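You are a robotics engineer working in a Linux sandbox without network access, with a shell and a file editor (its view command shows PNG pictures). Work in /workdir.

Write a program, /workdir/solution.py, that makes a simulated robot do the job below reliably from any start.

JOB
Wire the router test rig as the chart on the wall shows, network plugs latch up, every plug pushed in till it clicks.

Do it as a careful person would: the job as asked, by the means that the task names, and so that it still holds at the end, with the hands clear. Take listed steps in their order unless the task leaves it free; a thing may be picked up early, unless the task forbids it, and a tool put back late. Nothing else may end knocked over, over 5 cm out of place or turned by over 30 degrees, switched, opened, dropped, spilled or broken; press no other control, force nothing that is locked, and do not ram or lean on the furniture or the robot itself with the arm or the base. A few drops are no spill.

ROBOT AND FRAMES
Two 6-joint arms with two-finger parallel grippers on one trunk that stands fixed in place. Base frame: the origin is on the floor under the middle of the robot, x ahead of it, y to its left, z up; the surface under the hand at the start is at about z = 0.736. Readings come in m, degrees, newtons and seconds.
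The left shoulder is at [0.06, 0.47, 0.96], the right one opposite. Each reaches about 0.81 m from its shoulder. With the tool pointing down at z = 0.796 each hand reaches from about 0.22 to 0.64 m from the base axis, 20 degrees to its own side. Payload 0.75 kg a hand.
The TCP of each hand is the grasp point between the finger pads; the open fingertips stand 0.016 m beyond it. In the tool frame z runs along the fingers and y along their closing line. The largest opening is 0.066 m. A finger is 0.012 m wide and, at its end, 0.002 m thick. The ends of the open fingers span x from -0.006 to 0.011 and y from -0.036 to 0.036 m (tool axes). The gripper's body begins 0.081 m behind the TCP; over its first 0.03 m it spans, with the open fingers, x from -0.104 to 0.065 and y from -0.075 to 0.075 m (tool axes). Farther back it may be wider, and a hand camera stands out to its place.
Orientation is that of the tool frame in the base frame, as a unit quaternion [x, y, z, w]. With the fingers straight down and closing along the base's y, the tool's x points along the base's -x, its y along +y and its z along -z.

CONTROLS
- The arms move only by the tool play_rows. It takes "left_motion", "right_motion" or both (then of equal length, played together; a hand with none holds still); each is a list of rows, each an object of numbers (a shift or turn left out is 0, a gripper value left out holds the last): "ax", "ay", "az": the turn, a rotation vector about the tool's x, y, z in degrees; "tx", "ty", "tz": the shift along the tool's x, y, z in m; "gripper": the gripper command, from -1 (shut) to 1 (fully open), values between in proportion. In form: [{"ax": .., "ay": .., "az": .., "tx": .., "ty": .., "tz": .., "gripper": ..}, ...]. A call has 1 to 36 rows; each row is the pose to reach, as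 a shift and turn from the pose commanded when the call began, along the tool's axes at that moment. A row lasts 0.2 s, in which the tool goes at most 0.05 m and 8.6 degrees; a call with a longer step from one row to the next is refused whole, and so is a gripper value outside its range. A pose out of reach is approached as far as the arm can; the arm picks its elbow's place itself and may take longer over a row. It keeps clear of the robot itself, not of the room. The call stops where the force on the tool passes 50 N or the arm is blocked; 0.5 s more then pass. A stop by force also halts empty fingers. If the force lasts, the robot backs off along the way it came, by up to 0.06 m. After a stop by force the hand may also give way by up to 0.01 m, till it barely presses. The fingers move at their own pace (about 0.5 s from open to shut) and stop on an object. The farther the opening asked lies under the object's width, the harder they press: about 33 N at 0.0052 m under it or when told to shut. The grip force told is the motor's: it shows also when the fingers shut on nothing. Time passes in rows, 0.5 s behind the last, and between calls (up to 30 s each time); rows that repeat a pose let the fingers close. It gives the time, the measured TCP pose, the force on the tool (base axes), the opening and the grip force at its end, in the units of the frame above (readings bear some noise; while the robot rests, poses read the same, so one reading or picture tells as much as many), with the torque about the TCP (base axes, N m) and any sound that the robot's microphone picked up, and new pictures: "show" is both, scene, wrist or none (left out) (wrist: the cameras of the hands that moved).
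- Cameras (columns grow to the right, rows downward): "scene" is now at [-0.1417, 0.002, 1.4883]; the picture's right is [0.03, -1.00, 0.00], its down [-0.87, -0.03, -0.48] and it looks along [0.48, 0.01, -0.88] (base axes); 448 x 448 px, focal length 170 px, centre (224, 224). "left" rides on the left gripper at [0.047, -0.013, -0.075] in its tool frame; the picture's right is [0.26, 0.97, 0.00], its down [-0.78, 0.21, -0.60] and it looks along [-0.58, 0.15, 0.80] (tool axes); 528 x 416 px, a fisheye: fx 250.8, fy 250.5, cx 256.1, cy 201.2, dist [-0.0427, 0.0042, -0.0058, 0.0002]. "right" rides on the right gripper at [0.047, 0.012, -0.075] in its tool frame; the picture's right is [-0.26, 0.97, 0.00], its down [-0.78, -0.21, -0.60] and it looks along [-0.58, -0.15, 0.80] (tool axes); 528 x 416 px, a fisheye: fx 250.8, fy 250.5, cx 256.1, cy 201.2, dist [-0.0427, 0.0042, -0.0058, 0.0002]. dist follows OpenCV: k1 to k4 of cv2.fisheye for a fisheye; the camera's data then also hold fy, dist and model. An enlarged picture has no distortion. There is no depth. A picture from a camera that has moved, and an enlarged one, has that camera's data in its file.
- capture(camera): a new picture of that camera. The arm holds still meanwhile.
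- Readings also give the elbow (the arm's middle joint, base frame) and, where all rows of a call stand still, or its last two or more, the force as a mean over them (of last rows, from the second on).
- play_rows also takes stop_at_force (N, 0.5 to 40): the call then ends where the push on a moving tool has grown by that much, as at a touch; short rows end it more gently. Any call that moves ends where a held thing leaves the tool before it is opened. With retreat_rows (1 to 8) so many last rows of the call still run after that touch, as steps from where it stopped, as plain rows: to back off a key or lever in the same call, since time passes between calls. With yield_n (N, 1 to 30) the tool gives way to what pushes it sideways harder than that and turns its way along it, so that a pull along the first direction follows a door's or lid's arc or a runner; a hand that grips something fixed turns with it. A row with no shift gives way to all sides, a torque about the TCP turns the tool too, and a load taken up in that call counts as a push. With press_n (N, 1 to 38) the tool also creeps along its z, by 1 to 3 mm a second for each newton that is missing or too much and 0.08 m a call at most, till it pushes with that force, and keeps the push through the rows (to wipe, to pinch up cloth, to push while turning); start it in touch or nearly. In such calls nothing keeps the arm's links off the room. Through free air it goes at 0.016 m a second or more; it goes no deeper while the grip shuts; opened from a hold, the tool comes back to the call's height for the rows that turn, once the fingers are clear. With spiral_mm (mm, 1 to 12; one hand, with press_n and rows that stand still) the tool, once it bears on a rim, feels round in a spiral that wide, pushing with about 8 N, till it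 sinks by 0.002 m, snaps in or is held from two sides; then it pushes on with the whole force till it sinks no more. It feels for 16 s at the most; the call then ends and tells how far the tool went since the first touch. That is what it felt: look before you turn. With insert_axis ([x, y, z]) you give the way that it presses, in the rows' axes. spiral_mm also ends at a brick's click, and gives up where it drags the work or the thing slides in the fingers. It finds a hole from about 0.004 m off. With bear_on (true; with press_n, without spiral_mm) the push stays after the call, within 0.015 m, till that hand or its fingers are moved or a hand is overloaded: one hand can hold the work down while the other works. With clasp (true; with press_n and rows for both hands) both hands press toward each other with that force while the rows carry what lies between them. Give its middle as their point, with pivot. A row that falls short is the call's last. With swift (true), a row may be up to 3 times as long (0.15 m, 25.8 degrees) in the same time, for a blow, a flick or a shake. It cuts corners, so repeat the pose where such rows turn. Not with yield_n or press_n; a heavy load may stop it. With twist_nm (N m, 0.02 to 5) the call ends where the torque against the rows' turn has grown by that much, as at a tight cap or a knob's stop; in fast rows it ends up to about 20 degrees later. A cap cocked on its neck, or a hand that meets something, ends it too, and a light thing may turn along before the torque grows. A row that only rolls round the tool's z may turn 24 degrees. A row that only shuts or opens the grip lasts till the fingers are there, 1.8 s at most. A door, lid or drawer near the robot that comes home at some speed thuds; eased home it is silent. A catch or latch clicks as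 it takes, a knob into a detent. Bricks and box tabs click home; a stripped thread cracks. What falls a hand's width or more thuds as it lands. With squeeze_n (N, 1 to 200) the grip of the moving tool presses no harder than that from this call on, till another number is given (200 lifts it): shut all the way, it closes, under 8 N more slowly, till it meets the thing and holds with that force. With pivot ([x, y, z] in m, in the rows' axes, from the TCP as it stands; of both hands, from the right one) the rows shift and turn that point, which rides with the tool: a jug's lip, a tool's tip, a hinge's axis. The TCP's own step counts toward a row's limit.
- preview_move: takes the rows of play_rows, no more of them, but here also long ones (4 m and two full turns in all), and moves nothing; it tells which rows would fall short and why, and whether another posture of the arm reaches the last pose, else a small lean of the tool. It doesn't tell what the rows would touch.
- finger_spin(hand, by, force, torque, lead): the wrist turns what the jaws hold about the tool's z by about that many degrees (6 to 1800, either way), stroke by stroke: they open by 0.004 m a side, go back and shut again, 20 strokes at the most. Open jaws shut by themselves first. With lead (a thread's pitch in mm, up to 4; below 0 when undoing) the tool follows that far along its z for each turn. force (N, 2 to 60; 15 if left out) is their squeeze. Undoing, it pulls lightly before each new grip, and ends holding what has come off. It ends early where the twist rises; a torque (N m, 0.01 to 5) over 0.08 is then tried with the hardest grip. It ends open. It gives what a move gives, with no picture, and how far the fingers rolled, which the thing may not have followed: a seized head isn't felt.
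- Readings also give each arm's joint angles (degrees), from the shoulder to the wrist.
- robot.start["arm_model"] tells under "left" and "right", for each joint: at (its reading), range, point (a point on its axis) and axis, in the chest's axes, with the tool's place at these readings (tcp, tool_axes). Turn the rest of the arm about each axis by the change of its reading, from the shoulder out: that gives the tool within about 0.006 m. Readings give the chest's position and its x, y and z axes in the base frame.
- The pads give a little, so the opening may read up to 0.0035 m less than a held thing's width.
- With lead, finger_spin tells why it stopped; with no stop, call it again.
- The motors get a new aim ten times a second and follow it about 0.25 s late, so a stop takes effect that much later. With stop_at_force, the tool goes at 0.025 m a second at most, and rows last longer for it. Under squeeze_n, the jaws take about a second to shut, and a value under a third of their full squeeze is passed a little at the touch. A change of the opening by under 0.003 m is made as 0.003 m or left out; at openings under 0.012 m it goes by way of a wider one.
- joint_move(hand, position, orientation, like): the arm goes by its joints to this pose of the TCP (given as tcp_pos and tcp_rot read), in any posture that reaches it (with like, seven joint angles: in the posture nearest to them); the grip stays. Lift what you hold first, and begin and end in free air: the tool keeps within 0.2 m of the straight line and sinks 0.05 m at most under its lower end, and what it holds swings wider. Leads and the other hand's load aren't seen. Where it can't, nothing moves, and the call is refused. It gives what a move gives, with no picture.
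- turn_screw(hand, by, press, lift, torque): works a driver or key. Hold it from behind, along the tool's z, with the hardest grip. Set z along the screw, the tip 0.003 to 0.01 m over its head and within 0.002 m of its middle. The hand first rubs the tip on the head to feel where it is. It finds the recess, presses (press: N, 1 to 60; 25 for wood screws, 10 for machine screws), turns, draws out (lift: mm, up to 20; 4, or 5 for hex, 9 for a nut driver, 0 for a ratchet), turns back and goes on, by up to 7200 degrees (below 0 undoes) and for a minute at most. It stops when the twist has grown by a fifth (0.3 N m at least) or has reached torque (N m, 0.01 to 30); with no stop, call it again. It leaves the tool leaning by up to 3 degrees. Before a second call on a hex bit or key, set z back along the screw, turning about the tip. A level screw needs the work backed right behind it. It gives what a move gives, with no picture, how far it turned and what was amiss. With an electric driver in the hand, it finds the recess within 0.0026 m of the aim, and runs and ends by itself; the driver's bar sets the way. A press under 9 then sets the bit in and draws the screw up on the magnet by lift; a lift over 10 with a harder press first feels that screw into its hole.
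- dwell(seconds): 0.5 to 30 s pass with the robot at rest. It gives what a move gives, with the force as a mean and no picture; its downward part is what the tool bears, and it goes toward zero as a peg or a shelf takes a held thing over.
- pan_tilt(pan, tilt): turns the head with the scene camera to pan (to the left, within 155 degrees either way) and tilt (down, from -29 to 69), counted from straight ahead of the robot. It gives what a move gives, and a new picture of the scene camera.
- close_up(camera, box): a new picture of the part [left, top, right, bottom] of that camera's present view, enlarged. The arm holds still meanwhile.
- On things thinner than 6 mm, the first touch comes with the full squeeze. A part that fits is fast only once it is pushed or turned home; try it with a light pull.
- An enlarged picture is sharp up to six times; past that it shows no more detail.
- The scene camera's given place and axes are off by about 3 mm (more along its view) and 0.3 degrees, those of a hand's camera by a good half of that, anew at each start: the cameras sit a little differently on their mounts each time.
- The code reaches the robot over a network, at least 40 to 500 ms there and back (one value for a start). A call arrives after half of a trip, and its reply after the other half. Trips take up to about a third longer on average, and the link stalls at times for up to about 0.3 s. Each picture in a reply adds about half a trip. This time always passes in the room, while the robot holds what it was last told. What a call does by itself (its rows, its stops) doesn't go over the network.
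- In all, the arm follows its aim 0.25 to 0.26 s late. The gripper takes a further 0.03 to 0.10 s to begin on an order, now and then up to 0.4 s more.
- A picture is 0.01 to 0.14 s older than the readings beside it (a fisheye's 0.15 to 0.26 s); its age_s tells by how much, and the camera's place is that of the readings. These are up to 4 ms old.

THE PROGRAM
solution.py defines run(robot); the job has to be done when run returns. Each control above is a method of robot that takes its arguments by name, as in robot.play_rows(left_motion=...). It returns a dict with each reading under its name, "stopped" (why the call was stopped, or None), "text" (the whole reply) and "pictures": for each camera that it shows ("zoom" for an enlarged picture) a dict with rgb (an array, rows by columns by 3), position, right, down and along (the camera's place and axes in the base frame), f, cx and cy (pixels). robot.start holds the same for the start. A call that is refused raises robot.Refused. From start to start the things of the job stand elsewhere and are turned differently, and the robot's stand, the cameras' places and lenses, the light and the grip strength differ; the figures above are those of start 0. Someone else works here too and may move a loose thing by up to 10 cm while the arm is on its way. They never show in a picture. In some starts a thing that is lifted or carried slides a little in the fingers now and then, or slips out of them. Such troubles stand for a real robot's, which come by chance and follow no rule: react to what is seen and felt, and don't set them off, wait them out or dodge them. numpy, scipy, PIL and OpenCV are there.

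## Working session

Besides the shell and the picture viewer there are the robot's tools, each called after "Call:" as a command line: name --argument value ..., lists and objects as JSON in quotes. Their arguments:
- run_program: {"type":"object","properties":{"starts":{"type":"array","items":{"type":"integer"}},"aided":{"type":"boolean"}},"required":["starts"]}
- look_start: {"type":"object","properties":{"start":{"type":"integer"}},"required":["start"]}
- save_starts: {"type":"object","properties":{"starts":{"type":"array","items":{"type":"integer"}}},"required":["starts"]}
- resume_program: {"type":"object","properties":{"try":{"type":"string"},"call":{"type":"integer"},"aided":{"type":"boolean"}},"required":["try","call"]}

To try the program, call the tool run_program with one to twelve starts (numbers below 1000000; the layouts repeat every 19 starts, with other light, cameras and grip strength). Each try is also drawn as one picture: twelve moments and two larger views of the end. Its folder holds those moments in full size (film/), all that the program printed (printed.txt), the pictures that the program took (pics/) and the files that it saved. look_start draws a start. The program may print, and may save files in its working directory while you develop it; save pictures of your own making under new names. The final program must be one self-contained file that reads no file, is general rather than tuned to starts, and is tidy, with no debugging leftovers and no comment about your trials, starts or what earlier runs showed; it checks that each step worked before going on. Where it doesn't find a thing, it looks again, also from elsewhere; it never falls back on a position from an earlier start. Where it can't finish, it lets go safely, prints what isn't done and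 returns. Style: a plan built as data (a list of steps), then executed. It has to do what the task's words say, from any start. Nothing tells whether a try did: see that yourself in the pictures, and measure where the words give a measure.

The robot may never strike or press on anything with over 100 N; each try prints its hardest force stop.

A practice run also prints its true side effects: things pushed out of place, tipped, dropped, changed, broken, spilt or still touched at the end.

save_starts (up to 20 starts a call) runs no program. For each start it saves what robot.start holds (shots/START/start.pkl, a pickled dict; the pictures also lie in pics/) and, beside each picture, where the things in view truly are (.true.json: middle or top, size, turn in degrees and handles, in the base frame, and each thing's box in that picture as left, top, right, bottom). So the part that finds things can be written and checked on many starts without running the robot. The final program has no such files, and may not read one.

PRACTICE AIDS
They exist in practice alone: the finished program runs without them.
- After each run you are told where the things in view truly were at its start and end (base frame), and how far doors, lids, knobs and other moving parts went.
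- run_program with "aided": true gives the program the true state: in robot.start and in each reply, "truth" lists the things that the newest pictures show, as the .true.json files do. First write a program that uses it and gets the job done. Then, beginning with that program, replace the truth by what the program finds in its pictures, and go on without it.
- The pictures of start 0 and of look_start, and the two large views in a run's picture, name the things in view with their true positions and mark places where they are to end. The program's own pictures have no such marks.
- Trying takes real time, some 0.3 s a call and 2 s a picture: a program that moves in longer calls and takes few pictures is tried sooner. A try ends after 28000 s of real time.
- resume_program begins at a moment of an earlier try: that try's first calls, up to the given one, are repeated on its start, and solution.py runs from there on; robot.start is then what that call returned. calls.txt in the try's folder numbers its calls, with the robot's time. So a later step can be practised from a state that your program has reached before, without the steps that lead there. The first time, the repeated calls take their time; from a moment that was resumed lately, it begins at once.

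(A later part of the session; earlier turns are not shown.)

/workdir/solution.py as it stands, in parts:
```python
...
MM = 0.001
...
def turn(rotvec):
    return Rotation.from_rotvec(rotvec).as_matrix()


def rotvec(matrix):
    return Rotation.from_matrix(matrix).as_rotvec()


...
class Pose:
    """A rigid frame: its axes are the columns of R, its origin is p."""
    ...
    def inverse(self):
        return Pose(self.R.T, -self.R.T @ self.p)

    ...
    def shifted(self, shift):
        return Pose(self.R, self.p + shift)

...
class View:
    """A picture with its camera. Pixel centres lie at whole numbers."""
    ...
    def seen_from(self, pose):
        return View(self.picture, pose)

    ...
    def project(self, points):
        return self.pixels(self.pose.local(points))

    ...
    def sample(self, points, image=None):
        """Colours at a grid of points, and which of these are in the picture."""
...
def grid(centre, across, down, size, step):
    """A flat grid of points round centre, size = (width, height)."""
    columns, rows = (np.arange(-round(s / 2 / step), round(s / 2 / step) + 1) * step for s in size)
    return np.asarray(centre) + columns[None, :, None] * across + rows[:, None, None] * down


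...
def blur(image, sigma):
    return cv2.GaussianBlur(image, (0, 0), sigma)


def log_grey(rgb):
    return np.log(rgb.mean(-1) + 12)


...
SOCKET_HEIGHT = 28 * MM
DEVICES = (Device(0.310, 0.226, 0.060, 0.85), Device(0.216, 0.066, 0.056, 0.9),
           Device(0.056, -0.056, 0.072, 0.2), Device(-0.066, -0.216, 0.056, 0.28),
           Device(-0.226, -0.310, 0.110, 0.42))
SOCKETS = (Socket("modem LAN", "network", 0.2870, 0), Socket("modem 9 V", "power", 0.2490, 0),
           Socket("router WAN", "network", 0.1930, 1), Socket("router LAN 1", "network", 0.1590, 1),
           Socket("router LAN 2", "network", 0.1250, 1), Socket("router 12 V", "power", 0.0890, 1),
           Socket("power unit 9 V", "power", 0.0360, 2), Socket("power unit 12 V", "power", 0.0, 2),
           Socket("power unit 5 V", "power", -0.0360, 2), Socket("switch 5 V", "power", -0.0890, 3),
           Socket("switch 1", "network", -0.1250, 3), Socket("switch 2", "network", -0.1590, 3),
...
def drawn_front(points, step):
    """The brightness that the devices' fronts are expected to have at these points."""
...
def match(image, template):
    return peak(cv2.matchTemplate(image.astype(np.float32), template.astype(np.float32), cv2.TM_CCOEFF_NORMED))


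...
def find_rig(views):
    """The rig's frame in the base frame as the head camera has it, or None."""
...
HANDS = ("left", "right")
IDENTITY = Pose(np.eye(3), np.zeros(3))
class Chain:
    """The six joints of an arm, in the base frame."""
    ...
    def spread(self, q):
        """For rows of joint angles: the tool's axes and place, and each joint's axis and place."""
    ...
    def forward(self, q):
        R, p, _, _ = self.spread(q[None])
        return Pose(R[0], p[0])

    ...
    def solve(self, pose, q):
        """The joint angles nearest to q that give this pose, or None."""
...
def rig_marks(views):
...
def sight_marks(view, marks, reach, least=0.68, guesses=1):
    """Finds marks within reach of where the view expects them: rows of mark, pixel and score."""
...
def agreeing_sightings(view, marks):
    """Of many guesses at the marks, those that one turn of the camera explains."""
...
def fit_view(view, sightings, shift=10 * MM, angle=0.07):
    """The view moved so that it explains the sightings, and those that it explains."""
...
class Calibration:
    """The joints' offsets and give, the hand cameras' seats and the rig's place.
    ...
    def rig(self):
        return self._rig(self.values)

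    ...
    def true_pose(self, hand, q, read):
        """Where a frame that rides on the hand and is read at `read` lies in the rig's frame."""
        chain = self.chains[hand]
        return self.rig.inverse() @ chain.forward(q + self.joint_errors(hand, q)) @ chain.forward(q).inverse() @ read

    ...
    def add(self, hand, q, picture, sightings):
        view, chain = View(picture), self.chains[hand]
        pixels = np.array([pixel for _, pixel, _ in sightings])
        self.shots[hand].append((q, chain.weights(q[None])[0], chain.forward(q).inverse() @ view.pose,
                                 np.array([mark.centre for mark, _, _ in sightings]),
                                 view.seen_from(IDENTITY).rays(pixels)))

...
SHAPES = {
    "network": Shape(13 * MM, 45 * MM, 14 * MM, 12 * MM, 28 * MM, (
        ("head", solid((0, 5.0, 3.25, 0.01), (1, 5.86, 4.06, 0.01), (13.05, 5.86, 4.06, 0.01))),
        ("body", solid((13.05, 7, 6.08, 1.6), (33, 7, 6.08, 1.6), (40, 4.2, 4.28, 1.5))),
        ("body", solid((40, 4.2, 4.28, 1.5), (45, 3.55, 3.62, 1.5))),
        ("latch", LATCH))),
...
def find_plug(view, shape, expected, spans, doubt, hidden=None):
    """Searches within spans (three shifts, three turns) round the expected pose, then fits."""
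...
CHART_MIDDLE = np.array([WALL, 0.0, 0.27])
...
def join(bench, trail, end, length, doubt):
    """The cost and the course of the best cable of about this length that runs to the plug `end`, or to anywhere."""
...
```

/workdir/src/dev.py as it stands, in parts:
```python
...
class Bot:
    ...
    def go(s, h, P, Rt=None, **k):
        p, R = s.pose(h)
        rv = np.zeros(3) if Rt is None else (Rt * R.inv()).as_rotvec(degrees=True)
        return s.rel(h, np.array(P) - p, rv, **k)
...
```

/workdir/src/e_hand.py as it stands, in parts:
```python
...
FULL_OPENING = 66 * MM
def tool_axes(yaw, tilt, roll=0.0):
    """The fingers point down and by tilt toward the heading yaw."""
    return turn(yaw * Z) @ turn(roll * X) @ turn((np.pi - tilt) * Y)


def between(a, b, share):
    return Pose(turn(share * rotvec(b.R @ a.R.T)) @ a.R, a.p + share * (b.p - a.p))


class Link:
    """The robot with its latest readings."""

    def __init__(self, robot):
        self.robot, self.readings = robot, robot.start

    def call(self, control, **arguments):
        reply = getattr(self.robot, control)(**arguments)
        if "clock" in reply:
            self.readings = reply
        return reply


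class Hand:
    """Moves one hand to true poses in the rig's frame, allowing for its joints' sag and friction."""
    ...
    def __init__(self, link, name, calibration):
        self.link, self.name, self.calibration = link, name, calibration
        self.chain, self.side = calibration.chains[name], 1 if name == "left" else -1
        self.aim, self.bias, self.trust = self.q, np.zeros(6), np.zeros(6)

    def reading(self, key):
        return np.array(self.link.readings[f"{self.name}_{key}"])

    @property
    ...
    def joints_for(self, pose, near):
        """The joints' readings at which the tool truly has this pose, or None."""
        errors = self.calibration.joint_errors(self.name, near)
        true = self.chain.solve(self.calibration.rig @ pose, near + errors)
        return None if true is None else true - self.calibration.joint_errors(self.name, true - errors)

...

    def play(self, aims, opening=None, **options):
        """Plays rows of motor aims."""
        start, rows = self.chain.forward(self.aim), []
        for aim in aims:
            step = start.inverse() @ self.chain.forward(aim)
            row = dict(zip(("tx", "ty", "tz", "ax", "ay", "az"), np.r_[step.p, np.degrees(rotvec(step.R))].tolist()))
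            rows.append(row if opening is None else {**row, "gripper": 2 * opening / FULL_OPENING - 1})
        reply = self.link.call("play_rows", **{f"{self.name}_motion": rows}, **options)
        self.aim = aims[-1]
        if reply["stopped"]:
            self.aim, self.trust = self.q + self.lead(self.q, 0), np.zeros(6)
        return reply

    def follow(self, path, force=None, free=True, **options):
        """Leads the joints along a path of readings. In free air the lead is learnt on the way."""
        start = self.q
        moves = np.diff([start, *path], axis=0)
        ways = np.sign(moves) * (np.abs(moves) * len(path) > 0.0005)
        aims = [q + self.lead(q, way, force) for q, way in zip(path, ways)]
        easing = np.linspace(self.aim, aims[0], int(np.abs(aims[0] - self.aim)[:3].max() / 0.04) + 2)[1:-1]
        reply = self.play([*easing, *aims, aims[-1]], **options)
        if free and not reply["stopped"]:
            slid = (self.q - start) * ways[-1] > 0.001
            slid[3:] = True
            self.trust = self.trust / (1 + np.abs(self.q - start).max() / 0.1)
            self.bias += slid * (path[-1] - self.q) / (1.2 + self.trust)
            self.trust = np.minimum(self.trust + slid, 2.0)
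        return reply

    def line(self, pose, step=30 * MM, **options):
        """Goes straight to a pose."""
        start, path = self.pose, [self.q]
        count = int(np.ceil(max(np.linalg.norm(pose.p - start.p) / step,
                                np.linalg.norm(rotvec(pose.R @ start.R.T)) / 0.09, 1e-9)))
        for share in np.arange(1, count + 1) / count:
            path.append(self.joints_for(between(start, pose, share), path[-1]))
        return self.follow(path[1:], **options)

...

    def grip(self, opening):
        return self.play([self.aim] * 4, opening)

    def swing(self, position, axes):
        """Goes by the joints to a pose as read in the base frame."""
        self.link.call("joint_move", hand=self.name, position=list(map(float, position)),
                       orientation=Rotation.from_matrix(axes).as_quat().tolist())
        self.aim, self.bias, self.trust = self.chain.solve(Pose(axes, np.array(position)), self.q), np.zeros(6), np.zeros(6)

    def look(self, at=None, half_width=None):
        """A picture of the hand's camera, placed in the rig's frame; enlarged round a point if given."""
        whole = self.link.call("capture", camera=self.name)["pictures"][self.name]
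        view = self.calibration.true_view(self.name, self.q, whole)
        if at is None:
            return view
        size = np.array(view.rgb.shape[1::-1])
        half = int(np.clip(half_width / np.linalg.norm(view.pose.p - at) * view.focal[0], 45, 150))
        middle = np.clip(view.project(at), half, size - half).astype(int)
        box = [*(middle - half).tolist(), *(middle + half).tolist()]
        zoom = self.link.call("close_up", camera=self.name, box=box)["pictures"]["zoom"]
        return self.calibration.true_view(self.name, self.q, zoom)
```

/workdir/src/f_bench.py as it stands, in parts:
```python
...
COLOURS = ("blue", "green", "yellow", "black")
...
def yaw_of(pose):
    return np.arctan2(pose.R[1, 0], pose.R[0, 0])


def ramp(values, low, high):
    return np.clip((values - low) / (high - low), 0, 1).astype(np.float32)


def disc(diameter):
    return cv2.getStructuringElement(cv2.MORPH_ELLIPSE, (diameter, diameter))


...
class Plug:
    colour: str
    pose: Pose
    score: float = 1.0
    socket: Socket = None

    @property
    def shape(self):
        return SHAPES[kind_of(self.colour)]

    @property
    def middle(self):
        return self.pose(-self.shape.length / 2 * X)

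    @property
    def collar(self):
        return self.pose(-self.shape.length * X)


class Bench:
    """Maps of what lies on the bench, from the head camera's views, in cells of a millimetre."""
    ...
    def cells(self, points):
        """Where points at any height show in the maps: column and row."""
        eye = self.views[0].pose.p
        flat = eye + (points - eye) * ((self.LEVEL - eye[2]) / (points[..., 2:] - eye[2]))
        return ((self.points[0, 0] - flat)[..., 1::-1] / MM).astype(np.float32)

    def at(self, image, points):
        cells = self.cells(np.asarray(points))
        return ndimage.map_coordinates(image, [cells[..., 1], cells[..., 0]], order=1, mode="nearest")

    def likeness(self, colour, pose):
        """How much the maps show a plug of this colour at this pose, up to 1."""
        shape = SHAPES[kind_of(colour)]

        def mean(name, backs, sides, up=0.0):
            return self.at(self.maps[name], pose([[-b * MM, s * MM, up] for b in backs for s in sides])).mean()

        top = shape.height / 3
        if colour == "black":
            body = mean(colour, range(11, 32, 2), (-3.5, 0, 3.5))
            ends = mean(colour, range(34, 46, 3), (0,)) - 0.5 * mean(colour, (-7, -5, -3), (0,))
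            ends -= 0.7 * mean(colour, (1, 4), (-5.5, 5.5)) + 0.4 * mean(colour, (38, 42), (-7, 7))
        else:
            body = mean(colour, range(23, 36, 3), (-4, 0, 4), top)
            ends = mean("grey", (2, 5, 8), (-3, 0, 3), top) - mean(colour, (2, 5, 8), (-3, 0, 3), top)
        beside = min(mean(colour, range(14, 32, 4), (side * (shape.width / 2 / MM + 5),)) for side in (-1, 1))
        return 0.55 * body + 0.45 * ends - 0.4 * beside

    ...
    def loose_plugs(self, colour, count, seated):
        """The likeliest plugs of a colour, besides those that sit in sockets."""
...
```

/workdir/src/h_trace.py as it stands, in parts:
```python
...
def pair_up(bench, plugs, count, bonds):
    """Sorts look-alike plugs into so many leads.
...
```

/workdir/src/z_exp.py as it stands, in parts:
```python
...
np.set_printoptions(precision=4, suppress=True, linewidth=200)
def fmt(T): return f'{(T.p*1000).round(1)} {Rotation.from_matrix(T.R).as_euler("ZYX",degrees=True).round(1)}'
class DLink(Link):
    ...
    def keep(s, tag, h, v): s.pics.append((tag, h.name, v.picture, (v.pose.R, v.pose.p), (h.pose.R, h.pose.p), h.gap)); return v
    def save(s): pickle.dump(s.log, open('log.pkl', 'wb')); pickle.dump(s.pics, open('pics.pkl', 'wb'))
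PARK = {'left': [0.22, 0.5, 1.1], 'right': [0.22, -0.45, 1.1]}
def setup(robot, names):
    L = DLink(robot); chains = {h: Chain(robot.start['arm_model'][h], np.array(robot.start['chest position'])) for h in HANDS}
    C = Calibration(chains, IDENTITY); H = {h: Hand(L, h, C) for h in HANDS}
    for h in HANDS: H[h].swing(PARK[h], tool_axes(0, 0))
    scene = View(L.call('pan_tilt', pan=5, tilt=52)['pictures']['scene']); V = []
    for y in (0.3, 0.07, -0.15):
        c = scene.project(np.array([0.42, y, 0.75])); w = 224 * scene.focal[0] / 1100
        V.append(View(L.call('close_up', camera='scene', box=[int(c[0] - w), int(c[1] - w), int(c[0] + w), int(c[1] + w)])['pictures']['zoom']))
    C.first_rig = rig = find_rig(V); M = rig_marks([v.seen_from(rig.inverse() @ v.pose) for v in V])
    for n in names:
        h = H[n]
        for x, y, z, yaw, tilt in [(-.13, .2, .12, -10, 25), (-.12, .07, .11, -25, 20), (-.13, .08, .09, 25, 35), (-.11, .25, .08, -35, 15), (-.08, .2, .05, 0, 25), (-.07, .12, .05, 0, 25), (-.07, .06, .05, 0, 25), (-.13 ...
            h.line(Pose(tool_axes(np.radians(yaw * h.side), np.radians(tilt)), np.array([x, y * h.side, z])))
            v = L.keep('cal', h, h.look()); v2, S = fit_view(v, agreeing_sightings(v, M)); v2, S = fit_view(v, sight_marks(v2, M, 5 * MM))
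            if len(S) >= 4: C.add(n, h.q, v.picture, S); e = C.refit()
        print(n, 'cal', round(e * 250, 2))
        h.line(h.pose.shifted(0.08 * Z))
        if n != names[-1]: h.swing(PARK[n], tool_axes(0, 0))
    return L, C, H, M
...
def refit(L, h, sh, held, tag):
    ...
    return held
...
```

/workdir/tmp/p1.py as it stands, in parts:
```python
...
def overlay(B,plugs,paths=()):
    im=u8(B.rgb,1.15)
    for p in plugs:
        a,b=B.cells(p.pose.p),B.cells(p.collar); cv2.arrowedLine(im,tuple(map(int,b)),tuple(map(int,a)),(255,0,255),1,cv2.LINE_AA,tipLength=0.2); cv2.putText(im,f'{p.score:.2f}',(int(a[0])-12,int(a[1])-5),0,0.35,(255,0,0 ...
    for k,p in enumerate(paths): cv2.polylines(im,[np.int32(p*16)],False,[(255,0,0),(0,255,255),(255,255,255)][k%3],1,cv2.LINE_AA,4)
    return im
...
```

View /workdir/tmp/a.png

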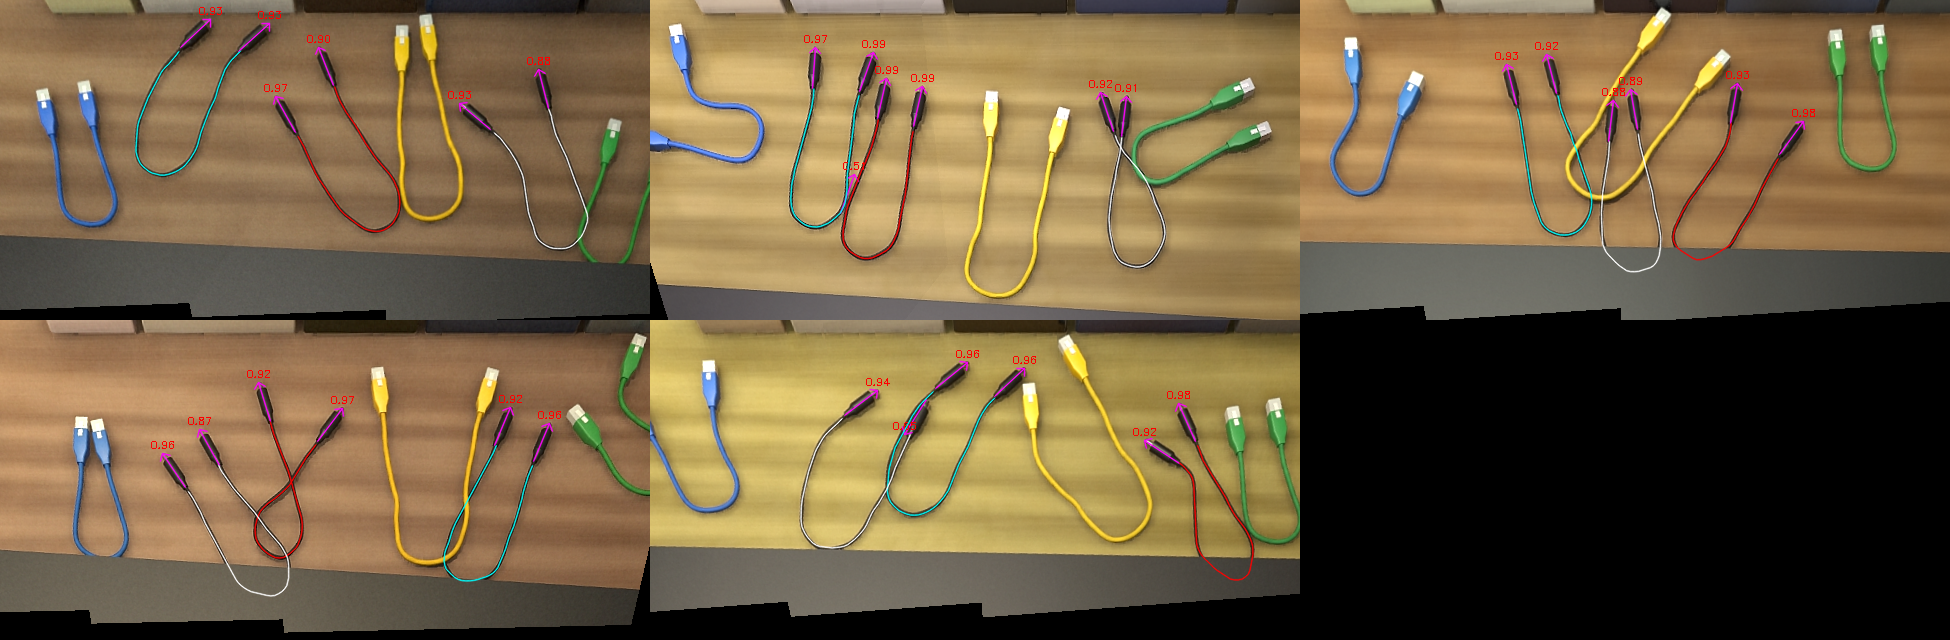

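```bash
cd /workdir; python3 - <<'E'
s=open('src/e_hand.py').read()
s=s.replace('''class Link:''','''class Trouble(Exception):
    """A step didn't go as planned."""


class Link:''')
s=s.replace('''        self.aim, self.bias, self.trust = self.q, np.zeros(6), np.zeros(6)

    def reading''','''        self.aim, self.bias, self.trust = self.q, np.zeros(6), np.zeros(6)
        self.rest = Pose(tool_axes(0, 0), np.array([0.22, 0.48 * self.side, 1.1]))
        self.ease = self.chain.solve(Pose(tool_axes(0, 0.3), np.array([0.35, 0.25 * self.side, 0.87])), self.q)

    def reading''')
old=s[s.index('    def play(self'):s.index('    def follow(self')]
new='''    def strain(self, poses):
        """How near these poses, taken in turn, bring the arm to its limits: 0 is at ease, over 1 is too far."""
        q, worst = self.ease, 0.0
        for pose in poses:
            start = self.calibration.true_pose(self.name, q, self.chain.forward(q))
            count = int(np.linalg.norm(rotvec(pose.R @ start.R.T)) / 0.7) + 1
            for share in np.arange(1, count + 1) / count:
                q = self.joints_for(between(start, pose, share), q)
                if q is None:
                    return np.inf
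                points = self.chain.spread(q[None])[3][0]
                spare = min((q - self.chain.limits[:, 0]).min(), (self.chain.limits[:, 1] - q).min())
                worst = max(worst, (np.linalg.norm(points[4] - points[1]) - 0.54) / 0.04,
                            (0.45 - q[4]) / 0.25, (0.25 - spare) / 0.17)
        return worst

    def play(self, aims, opening=None, **options):
        """Plays rows of motor aims."""
        for first in range(0, len(aims), 36):
            start, rows = self.chain.forward(self.aim), []
            for aim in aims[first:first + 36]:
                step = start.inverse() @ self.chain.forward(aim)
                row = dict(zip(("tx", "ty", "tz", "ax", "ay", "az"), np.r_[step.p, np.degrees(rotvec(step.R))].tolist()))
                rows.append(row if opening is None else {**row, "gripper": 2 * opening / FULL_OPENING - 1})
            reply = self.link.call("play_rows", **{f"{self.name}_motion": rows}, **options)
            self.aim = aim
            if reply["stopped"]:
                self.aim, self.trust = self.q + self.lead(self.q, 0), np.zeros(6)
                break
        return reply

'''
s=s.replace(old,new)
old=s[s.index('    def line(self'):s.index('    def grip(self')]
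new='''    def go(self, *poses, step=30 * MM, **options):
        """Goes in straight lines through these poses."""
        start, path = self.pose, [self.q]
        for pose in poses:
            count = int(np.ceil(max(np.linalg.norm(pose.p - start.p) / step,
                                    np.linalg.norm(rotvec(pose.R @ start.R.T)) / 0.09, 1e-9)))
            for share in np.arange(1, count + 1) / count:
                path.append(self.joints_for(between(start, pose, share), path[-1]))
                if path[-1] is None:
                    raise Trouble(f"the {self.name} hand can't reach there")
            start = pose
        stopped = self.follow(path[1:], **options)["stopped"]
        if stopped:
            raise Trouble(f"the {self.name} hand was stopped: {stopped}")

'''
s=s.replace(old,new)
old=s[s.index('    def swing(self'):s.index('    def look(self')]
new='''    def swing_to_rest(self):
        """Goes by the joints to the place of rest, out of the head camera's view."""
        self.link.call("joint_move", hand=self.name, position=self.rest.p.tolist(),
                       orientation=Rotation.from_matrix(self.rest.R).as_quat().tolist())
        self.aim, self.bias, self.trust = self.chain.solve(self.rest, self.q), np.zeros(6), np.zeros(6)

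'''
s=s.replace(old,new)
open('src/e_hand.py','w').write(s)

s=open('src/f_bench.py').read()
s=s.replace('''    socket: Socket = None

    @property
    def shape''','''    socket: Socket = None
    failures: int = 0

    @property
    def shape''')
s=s.replace('''    def likeness(self''','''    def clutter(self, but=None):
        """The map of all that lies on the bench, but for one plug."""
        own = np.zeros(self.hidden.shape, np.uint8)
        for _, vertices in but.shape.parts if but else ():
            cv2.fillConvexPoly(own, cv2.convexHull(np.rint(self.cells(but.pose(vertices))).astype(np.int32)), 1)
        return ramp(np.max(list(self.maps.values()), 0), 0.4, 0.8) * (1 - cv2.dilate(own, disc(5)))

    def likeness(self''')
open('src/f_bench.py','w').write(s)
E
cat > src/i_plan.py <<'E'


# ---------------------------------------------------------------- planning

TILTS = np.radians([12, 18, 25, 32, 40])
EASY_TILT = np.radians(23)
TRAVEL_HEIGHT = 85 * MM


def gripper_points(opening):
    """Points on the edges of the fingers and of the gripper's body, in the tool's frame."""
    fingers = [[across * (6 + 0.315 * up), side * (opening / 2 / MM + min(2 + 0.42 * up, 28)), 16 - up]
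               for up in range(0, 75, 6) for across in (-1, 0, 1) for side in (-1, 1)]
    rail = itertools.product((-22, 22), range(-75, 76, 15), (-81,))
    camera = itertools.product((40, 67), (-25, 0, 25), (-72, -100))
    bracket = itertools.product((-104, -70), (-22, 0, 22), (-98, -140))
    return MM * np.array([*fingers, *rail, *camera, *bracket])


def clearance(points, filled=()):
    """The least distance from these points to the devices and to the plugs in the filled sockets."""
    boxes = [([0, device.right - 2 * MM, -1], [0.2, device.left + 2 * MM, device.height]) for device in DEVICES]
    boxes += [(socket.centre - [45 * MM, 7 * MM, 8 * MM], socket.centre + [0, 7 * MM, 7 * MM]) for socket in filled]
    low, high = np.moveaxis(np.array(boxes), 1, 0)
    out = np.maximum(low - points[:, None], points[:, None] - high)
    return (np.linalg.norm(np.maximum(out, 0), axis=-1) + np.minimum(out.max(-1), 0)).min()


def seated_pose(socket):
    return IDENTITY.shifted(socket.centre + SHAPES[socket.kind].head * X)


def above(tool):
    """The pose, clear of the devices, from which the tool comes down to this one."""
    return Pose(tool.R, np.array([min(tool.p[0], -65 * MM), tool.p[1], TRAVEL_HEIGHT]))


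@dataclass(frozen=True)
class Hold:
    """A way to take a plug from the bench: grip is how far behind its tip the TCP lies."""
    hand: Hand
    tilt: float
    grip: float
    opening: float

    def tool(self, pose):
        height = 16 * MM * np.cos(self.tilt) + 6.2 * MM * np.sin(self.tilt) + 0.9 * MM
        return Pose(tool_axes(yaw_of(pose), self.tilt), pose(-self.grip * X) * [1, 1, 0] + height * Z)

    def tool_at(self, socket):
        return self.tool(seated_pose(socket)).shifted((SOCKET_HEIGHT - SHAPES[socket.kind].height / 2) * Z)


@dataclass
class Lead:
    """Two plugs that belong together (None for one that isn't seen), and how sure that is."""
    plugs: tuple
    margin: float = np.inf


@dataclass
class Step:
    """One plug to be moved: into its socket, or first to a place from where that can be done."""
    action: str
    plug: Plug
    socket: Socket
    hold: Hold
    cost: float


class Planner:
    """Decides which plug goes where, by which hand and in which order."""

    def __init__(self, hands, connections):
        self.hands, self.connections = hands, connections
        self.strains = {}

    def socket_strain(self, hold, socket):
        key = hold.hand, hold.tilt, hold.grip, socket
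        if key not in self.strains:
            tool = hold.tool_at(socket)
            room = clearance(tool(gripper_points(24 * MM))) > 2.4 * MM
            self.strains[key] = hold.hand.strain([above(tool), tool.shifted(6 * MM * X)]) if room else np.inf
        return self.strains[key]

    @staticmethod
    def crowding(bench, clutter, plug, grip, opening):
        """How much lies where the fingers would come down and close."""
        sides = np.arange(plug.shape.width / 2 + MM, opening / 2 + 5 * MM, MM)
        spots = np.array([[-back, way * side, 0] for back in grip + np.arange(-14, 7) * MM
                          for side in sides for way in (-1, 1)])
        return bench.at(clutter, plug.pose(spots) * [1, 1, 0] + 3 * MM * Z).sum() / 100

    def holds(self, bench, plug, filled):
        """The ways to take a plug, each with its cost."""
        shape, clutter, found = plug.shape, bench.clutter(plug), {}
        for grip in shape.grip + np.array([0, 3]) * MM:
            widths = {shape.width + spare * MM: 0.04 * (14 - spare) for spare in (14, 10, 7)}
            crowds = {width: cost + 6 * self.crowding(bench, clutter, plug, grip, width) for width, cost in widths.items()}
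            for hand, tilt in itertools.product(self.hands, TILTS):
                for opening in sorted(crowds, key=crowds.get):
                    hold = Hold(hand, tilt, grip, opening)
                    tool = hold.tool(plug.pose)
                    if min(clearance(tool.shifted(up * Z)(gripper_points(opening)), filled) for up in (0, 24 * MM)) > 2 * MM:
                        strain = hand.strain([above(tool), tool])
                        if strain < 1:
                            found[hold] = crowds[opening] + strain ** 2 + 2 * abs(tilt - EASY_TILT) + (grip - shape.grip) * 100
                        break
        return found

    def step(self, plug, holds, socket):
        """The cheapest step that brings a plug toward a socket."""
        steps = [Step("plug in", plug, socket, None, 50.0)]
        for hold, cost in holds.items():
            strain = self.socket_strain(hold, socket)
            if strain < 1:
                steps.append(Step("plug in", plug, socket, hold, cost + strain ** 2))
            elif any(self.socket_strain(Hold(hand, hold.tilt, hold.grip, 0), socket) < np.inf for hand in self.hands):
                steps.append(Step("hand over", plug, socket, hold, cost + 3))
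        best = min(steps, key=lambda step: step.cost)
        best.cost += 5 * np.linalg.norm(plug.pose.p - socket.centre)
        return best

    def plan(self, bench, leads):
        """The steps that are left, the most pressing first."""
        plugs = [plug for lead in leads for plug in lead.plugs if plug]
        filled = [plug.socket for plug in plugs if plug.socket]
        holds = {plug: self.holds(bench, plug, filled) for plug in plugs if not plug.socket}
        steps = []
        for colour in COLOURS:
            own = [lead for lead in leads if lead.plugs[0].colour == colour]
            wanted = [connection for connection in self.connections if connection.colour == colour]
            options = []
            for chosen in itertools.permutations(wanted, len(own)):
                for ways in itertools.product((1, -1), repeat=len(own)):
                    ends = [(plug, socket, lead, connection) for lead, connection, way in zip(own, chosen, ways)
                            for plug, socket in zip(lead.plugs, connection.sockets[::way]) if plug]
                    if all(plug.socket == (socket if socket in filled else None) for plug, socket, _, _ in ends):
                        options.append([(self.step(plug, holds[plug], socket), lead, connection)
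                                        for plug, socket, lead, connection in ends if not plug.socket])
            for step, lead, connection in min(options, key=lambda o: sum(s.cost for s, _, _ in o), default=[]):
                step.cost += self.delay(step, lead, connection, list(holds))
                steps.append(step)
        return sorted(steps, key=lambda step: step.cost)

    @staticmethod
    def delay(step, lead, connection, loose):
        """Reasons to do a step later: its lead is long or in doubt, or would come to lie over other plugs."""
        covered = [plug for plug in loose if plug is not step.plug and plug.middle[0] > -0.13
                   and abs(plug.middle[1] - step.socket.y) < 24 * MM]
        begun = any(plug and plug.socket for plug in lead.plugs)
        return (8 * abs(connection.sockets[0].y - connection.sockets[1].y) + 3 * step.plug.failures
                + sum(1.5 + 2.5 * (plug.middle[0] > -0.07) for plug in covered)
                + begun * (max(0.0, 8 - lead.margin) - 2) + 10 * max(0.0, 0.8 - step.plug.score))

    def halfway(self, bench, step, filled):
        """A free place to put the plug down, from where a hand can plug it in."""
        free = cv2.distanceTransform(((bench.clutter(step.plug) < 0.5) & ~bench.hidden).astype(np.uint8), cv2.DIST_L2, 3)
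        shape, options = step.plug.shape, []
        for x, y, yaw in itertools.product(np.arange(-0.13, -0.045, 0.01), np.arange(-0.28, 0.3, 0.01), (-0.6, -0.3, 0, 0.3, 0.6)):
            pose = Pose(turn(yaw * Z), np.array([x, y, shape.height / 2]))
            room = bench.at(free, pose(-np.linspace(5 * MM, 38 * MM, 6)[:, None] * X)).min()
            way = np.linalg.norm(pose.p - step.plug.pose.p) + np.linalg.norm(pose.p - step.socket.centre)
            options.append((0.25 * max(0, 21 - room) + 6 * way + 0.5 * abs(yaw), pose))
        for _, pose in sorted(options, key=lambda option: option[0])[:600]:
            tool = step.hold.tool(pose)
            if clearance(tool(gripper_points(30 * MM)), filled) > 4 * MM and step.hold.hand.strain([tool]) < 0.95:
                onward = [Hold(hand, tilt, shape.grip + 3 * MM, 0) for hand in self.hands for tilt in TILTS]
                if any(self.socket_strain(hold, step.socket) < 1 and hold.hand.strain([above(hold.tool(pose)), hold.tool(pose)]) < 0.85
                       for hold in onward):
                    return pose
        raise Trouble("there is no free place to hand the plug over")
E
cat > src/j_work.py <<'E'


# ---------------------------------------------------------------- handling one plug

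PUSH = 32
SIGHTING_GAP = 18 * MM


def behind_near_finger(hand):
    """Tells which points the finger on the camera's side hides."""
    tool, gap = hand.pose, hand.gap

    def hidden(points):
        local = tool.local(points)
        return (-hand.side * local[:, 1] > gap / 2 - 2 * MM) & (local[:, 0] < 12 * MM)

    return hidden


def sight_socket(view, socket, side):
    """Where the socket's mouth shows in a hand's view, judged by the part that no finger hides."""
    step, reach = 0.15 * MM, 4 * MM
    size, centre = np.array([10, 10]) * MM, socket.centre
    if socket.kind == "network":
        size, centre = np.array([10, 13]) * MM, centre + side * 3.8 * MM * Y
    template = blur(drawn_front(grid(centre, -Y, -Z, size, step), step), 1.2)
    score, place = match(log_grey(view.sample(grid(centre, -Y, -Z, size + 2 * reach, step))[0]), template)
    print(f"      socket {score:.2f} {-step * place * 1000}")  # DEV
    return socket.centre - step * np.array([0, *place]) * (score > 0.7)


class Handling:
    """One hand at work on one plug. `held` is the plug's pose in the tool's frame."""

    def __init__(self, step, filled):
        self.hold, self.hand, self.shape = step.hold, step.hold.hand, step.plug.shape
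        self.filled, self.held = filled, None

    @property
    def pose(self):
        return self.hand.pose @ self.held

    def tool_for(self, pose):
        return pose @ self.held.inverse()

    def check_grip(self):
        if not -3.2 * MM < self.hand.gap - self.shape.width < 0.3 * MM:
            raise Trouble(f"the fingers stand {self.hand.gap / MM:.1f} mm apart, so they don't hold the plug")

    def spot(self, pose, reach):
        """Finds the plug on the bench from close above."""
        view = self.hand.look(pose(-0.02 * X), 0.04)
        pose, share = find_plug(view, self.shape, pose, [reach, reach, 0, 0, 0, 0.14],
                                np.array([10 * MM, 10 * MM, 1.2 * MM, 0.03, 0.04, 0.2]))
        dev("spot", self.hand, view, pose, share)  # DEV
        if share < 0.4:
            raise Trouble("the plug isn't where it was seen")
        return pose

    def gauge(self):
        """Measures how the plug sits in the fingers; gives the view."""
        self.check_grip()
        view = self.hand.look(self.pose(-0.012 * X), 0.03)
        for spans in ([2.4 * MM, 0, 1.2 * MM, 0, 0.07, 0], [10 * MM, 0, 6 * MM, 0, 0.42, 0]):
            pose, share = find_plug(view, self.shape, self.pose, spans,
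                                    np.array([2 * MM, MM, MM, 0.03, 0.05, 0.03]) + spans, behind_near_finger(self.hand))
            dev("gauge", self.hand, view, pose, share)  # DEV
            if share > 0.5:
                self.held = self.hand.pose.inverse() @ pose
                return view
        raise Trouble("the plug can't be made out in the fingers")

    def take(self, pose):
        hand, hold = self.hand, self.hold
        hand.go(above(hold.tool(pose)), hold.tool(pose).shifted(24 * MM * Z), opening=32 * MM)
        pose = self.spot(pose, 7 * MM)
        tool = hold.tool(pose)
        hand.go(tool.shifted(14 * MM * Z), opening=hold.opening)
        hand.go(tool, step=4 * MM)
        print(f"      low {(hand.pose.p - tool.p) * 1000}")  # DEV
        hand.grip(0)
        seat = hand.pose.inverse() @ Pose(turn(yaw_of(pose) * Z), pose.p)
        self.held = Pose(tool_axes(0, hold.tilt).T, seat.p * [1, 0, 1])
        self.check_grip()
        hand.go(hand.pose.shifted(25 * MM * Z), step=8 * MM)
        self.gauge()

    def carry(self, pose):
        tool = self.tool_for(pose)
        self.hand.go(above(self.hand.pose), above(tool), tool, step=18 * MM)
        self.check_grip()

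    def put_down(self, pose):
        self.carry(pose.shifted(20 * MM * Z))
        tool = self.tool_for(pose)
        lowest = tool(gripper_points(self.shape.width))[:, 2].min()
        self.hand.go(tool.shifted(max(MM, MM - lowest) * Z), step=5 * MM)
        self.let_go()

    def let_go(self):
        self.hand.grip(self.shape.width + 10 * MM)
        self.held = None

    def plug_in(self, socket):
        hand = self.hand
        self.carry(IDENTITY.shifted(socket.centre - (SIGHTING_GAP + 2 * MM) * X))
        for _ in range(3):
            hand.go(self.tool_for(IDENTITY.shifted(socket.centre - SIGHTING_GAP * X)), step=5 * MM)
            mouth = sight_socket(self.gauge(), socket, hand.side)
            home = self.tool_for(seated_pose(socket))
            print(f"      held {self.held.p * 1000} room {clearance(home(gripper_points(self.shape.width))) * 1000:.1f}")  # DEV
            if clearance(home(gripper_points(self.shape.width))) < 0.8 * MM or hand.strain([home]) > 1.25:
                raise Trouble("the plug sits badly in the fingers")
            for depth in (-12, -8, -5, -2, 1, 3):
                hand.go(self.tool_for(IDENTITY.shifted(mouth + depth * MM * X)), free=depth < 0)
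            if self.press(mouth):
                self.let_go()
                return
        raise Trouble("the plug doesn't click home")

    def press(self, mouth):
        """Pushes the plug in, feeling for the mouth; tells whether it clicked."""
        for _ in range(2):
            before = self.pose.p - mouth  # DEV
            reply = self.hand.play([self.hand.aim] * 5, press_n=PUSH, spiral_mm=3, insert_axis=(X @ self.hand.pose.R).tolist())
            depth = (self.pose.p - mouth)[0]
            print(f"      press {before * 1000} -> {(self.pose.p - mouth) * 1000} {reply.get('heard')} {reply['stopped']}")  # DEV
            if reply.get("heard") and depth > self.shape.head - 4 * MM:
                return True
            if depth < 4 * MM:
                break
        return False
E
cat > src/k_job.py <<'E'


# ---------------------------------------------------------------- the job

HEAD_POSES = ((5, 52), (-8, 56), (18, 48))
CALIBRATION_POSES = (  # place in mm, y toward the hand's own side; heading and tilt in degrees
    (-130, 200, 120, -10, 25), (-120, 70, 110, -25, 20), (-130, 80, 90, 25, 35), (-110, 250, 80, -35, 15),
    (-80, 200, 55, 0, 22), (-70, 120, 55, 0, 25), (-70, 60, 55, 0, 28), (-130, 150, 60, 10, 10))
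MOST_MOVES = 45


class Job:
    """What is known of the bench, and the steps of the work."""

    def __init__(self, robot):
        self.link = Link(robot)
        chest = np.array(robot.start["chest position"])
        self.calibration = Calibration({name: Chain(robot.start["arm_model"][name], chest) for name in HANDS}, IDENTITY)
        self.hands = [Hand(self.link, name, self.calibration) for name in HANDS]
        self.scene = self.rig = self.marks = self.bench = self.planner = None
        self.connections, self.plugs, self.leads, self.bonds = [], [], [], {}

    @property
    def filled(self):
        return [plug.socket for plug in self.plugs if plug.socket]

    def turn_head(self, pan, tilt):
        self.scene = View(self.link.call("pan_tilt", pan=pan, tilt=tilt)["pictures"]["scene"])

    def zoom(self, point, half):
        """An enlarged picture of the head camera round a point of the base frame."""
        middle = np.clip(self.scene.project(point), half, len(self.scene.rgb) - half).astype(int)
        box = [*(middle - half).tolist(), *(middle + half).tolist()]
        return View(self.link.call("close_up", camera="scene", box=box)["pictures"]["zoom"])

    def rig_views(self, points, half):
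        views = [self.zoom(self.rig(point), half) for point in points]
        return [view.seen_from(self.rig.inverse() @ view.pose) for view in views]

    def clear_view(self):
        for hand in self.hands:
            hand.swing_to_rest()

    def locate_rig(self):
        for pan, tilt in HEAD_POSES:
            self.turn_head(pan, tilt)
            views = [self.zoom(np.array([0.42, y, 0.75]), 38) for y in (0.33, 0.05, -0.23)]
            self.rig = find_rig(views)
            if self.rig:
                self.calibration.first_rig = self.rig
                self.marks = rig_marks([view.seen_from(self.rig.inverse() @ view.pose) for view in views])
                return
        raise Trouble("the rig can't be found")

    def read_chart(self):
        for half in (50, 42, 60):
            self.connections = read_chart(self.rig_views([CHART_MIDDLE + y * Y for y in (0.15, -0.15)], half)) or []
            if self.connections:
                self.planner = Planner(self.hands, self.connections)
                return
        raise Trouble("the chart can't be read")

    def calibrate_hands(self):
        for hand in self.hands:
            miss = np.inf
            for x, y, z, yaw, tilt in CALIBRATION_POSES:
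                pose = Pose(tool_axes(np.radians(yaw * hand.side), np.radians(tilt)), np.array([x, y * hand.side, z]) * MM)
                if hand.strain([pose]) > 1.1 or (z < 85 and miss > 0.004):
                    continue
                hand.go(pose)
                view = hand.look()
                rough, _ = fit_view(view, agreeing_sightings(view, self.marks))
                _, sightings = fit_view(view, sight_marks(rough, self.marks, 5 * MM))
                if len(sightings) >= 4:
                    self.calibration.add(hand.name, hand.q, view.picture, sightings)
                    miss = self.calibration.refit()
            print(f"   {hand.name} {len(self.calibration.shots[hand.name])} shots, miss {miss * 250:.2f}")  # DEV
            self.withdraw(hand)
            if miss > 0.004 or len(self.calibration.shots[hand.name]) < 4:
                raise Trouble(f"the {hand.name} camera doesn't make out the rig")

    def withdraw(self, hand):
        """Takes a hand straight up from its work and on to its place of rest."""
        tool, rest = hand.pose, self.calibration.rig.inverse() @ hand.rest
        if np.linalg.norm(tool.p - rest.p) > 0.05:
            lifted = tool.shifted(max(0.0, 70 * MM - tool.p[2]) * Z - 6 * MM * X * (tool.p[2] > 30 * MM))
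            hand.go(lifted, step=10 * MM)
            hand.go(above(lifted).shifted(40 * MM * Z), rest, step=40 * MM)

    def survey(self):
        """Looks over the bench with the head camera and sorts the plugs into leads."""
        self.bench = Bench(self.rig_views([[-0.11, y, 0] for y in (0.31, 0.0, -0.31)], 38))
        before, self.plugs, self.leads = self.plugs, [], []
        for colour in COLOURS:
            count = sum(connection.colour == colour for connection in self.connections)
            seated = [plug for plug in before if plug.colour == colour and plug.socket]
            loose = self.bench.loose_plugs(colour, 2 * count - len(seated) + 2 * (count > 1), seated) if len(seated) < 2 * count else []
            plugs = seated + [self.recognise(plug, before) for plug in loose]
            if count == 1 and plugs:
                self.leads.append(Lead((*plugs, None)[:2]))
            elif plugs:
                margins = pair_up(self.bench, plugs, count, self.bonds)
                self.bonds = {frozenset(pair): min(margin / 2, 10.0) for pair, margin in margins.items() if None not in pair}
                self.leads += [Lead(pair, margin) for pair, margin in margins.items()]
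        self.plugs = [plug for lead in self.leads for plug in lead.plugs if plug]
        dev_survey(self)  # DEV

    @staticmethod
    def recognise(plug, before):
        """The plug of the last look that this one is, brought up to date; else this one."""
        for known in before:
            if (known.colour == plug.colour and not known.socket and np.linalg.norm(known.middle - plug.middle) < 5 * MM
                    and known.pose.R[:, 0] @ plug.pose.R[:, 0] > 0.9):
                known.pose, known.score = plug.pose, plug.score
                return known
        return plug

    def execute(self, step):
        plug, work = step.plug, Handling(step, self.filled)
        try:
            place = self.planner.halfway(self.bench, step, self.filled) if step.action == "hand over" else None
            work.take(plug.pose)
            if place:
                work.put_down(place)
                plug.pose = place
            else:
                work.plug_in(step.socket)
                plug.pose, plug.socket = seated_pose(step.socket), step.socket
                dev_seated(work, step)  # DEV
        except Trouble as trouble:
            print(f"   {trouble}")
            plug.failures += 1
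            self.recover(work, plug)
        self.withdraw(work.hand)

    def recover(self, work, plug):
        """Lays down whatever the hand still holds."""
        if work.held is not None and work.hand.gap > 2 * MM and work.hand.pose.p[2] > 25 * MM:
            work.hand.go(work.hand.pose.shifted(-15 * MM * X), step=5 * MM)
            work.hand.go(above(work.hand.pose), above(work.hold.tool(plug.pose)), work.hold.tool(plug.pose).shifted(3 * MM * Z), step=15 * MM)
        work.let_go()

    def wire(self):
        for _ in range(MOST_MOVES):
            self.survey()
            if len(self.filled) == 2 * len(self.connections):
                return
            plan = [step for step in self.planner.plan(self.bench, self.leads) if step.hold]
            if not plan:
                raise Trouble("no loose plug can be taken")
            step = plan[0]
            print(f"{step.action}: {step.plug.colour} plug, {step.socket.name}, {step.hold.hand.name} hand")
            dev_plan(plan)  # DEV
            self.execute(step)
        raise Trouble("too many moves have failed")

    def report(self):
        for connection in self.connections:
            if not set(connection.sockets) <= set(self.filled):
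                print(f"Not done: {connection}")


def run(robot):
    job = Job(robot)
    plan = [job.clear_view, job.locate_rig, job.read_chart, job.calibrate_hands, job.wire]
    try:
        for stage in plan:
            stage()
    except (Trouble, robot.Refused) as trouble:
        print(f"Stopped: {trouble}")
    job.report()
E
cat > src/z_dev.py <<'E'

import pickle, sys, time, traceback
from PIL import Image
np.set_printoptions(precision=1, suppress=True, linewidth=200)
def fmt(T): return f'{(T.p*1000).round(1)} {Rotation.from_matrix(T.R).as_euler("ZYX",degrees=True).round(1)}'
LOG = open('log.txt', 'w'); _print = print; DEV = {'n': 0, 'pics': [], 'surveys': [], 'notes': []}
def print(*a):
    s = ' '.join(map(str, a)); _print(f"[{DEV['n']}] {s}", file=LOG, flush=True)
    if s.startswith(('Stopped', 'Not done')) or (s.startswith('   the') or s.startswith('   !')): _print(f"[{DEV['n']}] {s.strip()[:110]}")
_call = Link.call
def _logged(self, control, **k):
    r = _call(self, control, **k); DEV['n'] += 1
    if r.get('heard') and 'press_n' not in k: print('      heard', r['heard'])
    if r.get('stopped') and 'press_n' not in k: print('      stop', r['stopped'])
    return r
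Link.call = _logged
def slim(p): return {k: v for k, v in p.items() if k != 'truth'}
def dev(tag, h, v, pose, share):
    print(f'      {tag} {fmt(pose)} share {share:.2f} gap {h.gap*1000:.1f}')
    DEV['pics'].append((f"{DEV['n']} {tag} {share:.2f}", h.name, slim(v.picture), (v.pose.R, v.pose.p), (h.pose.R, h.pose.p), h.gap, (pose.R, pose.p)))
def dev_survey(job):
    B = job.bench; im = np.ascontiguousarray(np.clip(B.rgb * 1.2, 0, 255).astype(np.uint8))
    for k, lead in enumerate(job.leads):
        for p in lead.plugs:
            if p:
                a, b = B.cells(p.pose.p), B.cells(p.collar); cv2.arrowedLine(im, tuple(map(int, b)), tuple(map(int, a)), (255, 0, 255), 1, cv2.LINE_AA, tipLength=0.2)
                cv2.putText(im, (f'{"abcdef"[k]}' if p.colour == 'black' else '') + ('' if p.socket else f'{p.score:.2f}'[1:]), (int(a[0]) - 10, int(a[1]) - 4), 0, 0.4, (255, 0, 0), 1)
    cv2.putText(im, f"{DEV['n']} " + ' '.join(f'{l.margin:.0f}' for l in job.leads if l.margin < 1e9), (130, 400), 0, 0.7, (0, 255, 255), 2)
    Image.fromarray(im).save(f"survey_{len(DEV['surveys']):02d}.jpg", quality=88)
    DEV['surveys'].append((DEV['n'], [(slim(v.picture), v.pose.R, v.pose.p) for v in B.views], [(p.colour, p.pose.R, p.pose.p, p.score, p.socket and SOCKETS.index(p.socket)) for p in job.plugs]))
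    print('   survey', [round(l.margin) for l in job.leads if l.margin < 1e9], sum(p is None for l in job.leads for p in l.plugs), 'unseen')
def dev_plan(plan):
    s = plan[0]; print(f'      at {fmt(s.plug.pose)} tilt {np.degrees(s.hold.tilt):.0f} grip {s.hold.grip*1000:.0f} open {s.hold.opening*1000:.0f}', [(SOCKETS.index(t.socket), t.action[0], round(float(t.cost), 1)) for t in plan])
def dev_seated(work, step):
    h = work.hand; T = seated_pose(step.socket); v = h.look(T(-0.02 * X), 0.03)
    pose, share = find_plug(v, work.shape, T, [3 * MM, 0, 0, 0, 0, 0], np.array([4 * MM, MM, 0.3 * MM, .02, .02, .02]), lambda p: p[:, 0] > -0.5 * MM)
    dev('seated', h, v, Pose(pose.R, pose.p - T.p), share); DEV['pics'][-1] = DEV['pics'][-1][:-1] + ((pose.R, pose.p),)
_run = run
def run(robot):
    t0 = time.time()
    try: _run(robot)
    except Exception: print('   !', traceback.format_exc()[-100:]); print(traceback.format_exc()); raise
    finally:
        pickle.dump(DEV['pics'], open('pics.pkl', 'wb')); pickle.dump(DEV['surveys'], open('surveys.pkl', 'wb')); _print(f"{len(DEV['surveys']) - 1} moves, {time.time() - t0:.0f} s")
E
cat > build.sh <<'E'
#!/bin/sh
# dev build by default; "final" strips the dev lines
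cd /workdir
if [ "$1" = final ]; then cat src/[a-y]_*.py | grep -v '# DEV$' > solution.py; else cat src/[a-y]_*.py src/z_dev.py > solution.py; fi
python3 -m py_compile solution.py
E
chmod +x build.sh; mv src/z_exp.py src/dev.py tmp/; ./build.sh; python3 -m pyflakes solution.py 2>&1 | head
```

```text
python3.13: No module named pyflakes
```

Call:
run_program --starts '[0]' --aided true

```text
start 0: the program ran to its end; ended at 1192 s after 609 calls; force stops 3, the hardest at 66 N; side effects: none; picture: runs/017_start0/film.png
truly, at the start (base frame, m): blue network lead middle [0.31, 0.378, 0.739]; blue network plug middle [0.369, 0.328, 0.742], turned -146.0 degrees; blue network plug middle [0.335, 0.307, 0.742], turned -144.0 degrees; yellow network lead middle [0.332, -0.056, 0.741]; yellow network plug middle [0.419, 0.003, 0.742], turned -69.0 degrees; yellow network plug middle [0.44, -0.048, 0.742], turned -83.0 degrees; green network lead middle [0.275, -0.209, 0.739]; green network plug middle [0.349, -0.188, 0.742], turned -89.0 degrees; green network plug middle [0.347, -0.216, 0.742], turned -79.0 degrees; power lead middle [0.309, 0.223, 0.739]; power plug middle [0.406, 0.223, 0.742], turned -102.0 degrees; power plug middle [0.397, 0.182, 0.742], turned -102.0 degrees; power lead middle [0.29, 0.044, 0.739]; power plug middle [0.326, 0.143, 0.742], turned -22.0 degrees; power plug middle [0.4, 0.051, 0.742], turned -62.0 degrees; power lead middle [0.302, -0.11, 0.739]
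truly, at the end (base frame, m): blue network lead middle [0.369, 0.323, 0.753]; blue network plug middle [0.445, 0.349, 0.767], turned -89.0 degrees; blue network plug middle [0.437, 0.277, 0.744], turned -108.0 degrees; yellow network lead middle [0.36, -0.067, 0.747]; yellow network plug middle [0.436, 0.01, 0.742], turned -58.0 degrees; yellow network plug middle [0.471, -0.063, 0.766], turned -86.0 degrees; green network lead middle [0.417, -0.146, 0.77]; green network plug middle [0.479, -0.205, 0.766], turned -89.0 degrees; power lead middle [0.348, 0.114, 0.746]; power plug middle [0.415, 0.18, 0.742], turned -82.0 degrees; power plug middle [0.46, 0.097, 0.766], turned -87.0 degrees; power lead middle [0.37, 0.114, 0.75]; power plug middle [0.456, 0.151, 0.766], turned -87.0 degrees; power plug middle [0.462, 0.062, 0.766], turned -87.0 degrees; power lead middle [0.321, -0.108, 0.739]; pink keycap middle [0.392, 0.528, 0.742], turned -88.0 degrees
[60] the plug sits badly in the fingers
[159] the fingers stand 0.0 mm apart, so they don't hold the plug
[227] the fingers stand 0.0 mm apart, so they don't hold the plug
[239] the fingers stand 0.0 mm apart, so they don't hold the plug
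[279] the fingers stand 0.0 mm apart, so they don't hold the plug
[298] the plug sits badly in the fingers
[309] the plug isn't where it was seen
[321] the fingers stand 0.0 mm apart, so they don't hold the plug
[366] the right hand was stopped: stopped in row 14 (right hand): the force on the tool passed its limit at 50 N (th
[377] the plug isn't where it was seen
[386] the plug isn't where it was seen
[398] the fingers stand 0.0 mm apart, so they don't hold the plug
[407] the plug isn't where it was seen
[416] the plug isn't where it was seen
[428] the fingers stand 3.2 mm apart, so they don't hold the plug
[440] the fingers stand 0.0 mm apart, so they don't hold the plug
[452] the fingers stand 0.0 mm apart, so they don't hold the plug
[461] the plug isn't where it was seen
[468] the right hand was stopped: stopped in row 25 (right hand): the force on the tool passed its limit at 66 N (th
[480] the fingers stand 0.0 mm apart, so they don't hold the plug
[492] the fingers stand 0.0 mm apart, so they don't hold the plug
[504] the fingers stand 0.0 mm apart, so they don't hold the plug
[516] the fingers stand 0.0 mm apart, so they don't hold the plug
[525] the plug isn't where it was seen
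[534] the plug isn't where it was seen
[543] the plug isn't where it was seen
[552] the plug isn't where it was seen
[561] the plug isn't where it was seen
[570] the plug isn't where it was seen
[579] the plug isn't where it was seen
[588] the plug isn't where it was seen
[597] the plug isn't where it was seen
[606] the plug isn't where it was seen
[608] Stopped: row 8 steps farther than a row can; nothing moved
[608] Not done: black lead from power unit 5 V to switch 5 V
[608] Not done: black lead from modem 9 V to power unit 9 V
[608] Not done: yellow lead from router LAN 2 to switch 1
[608] Not done: blue lead from modem LAN to router WAN
39 moves, 1530 s
```

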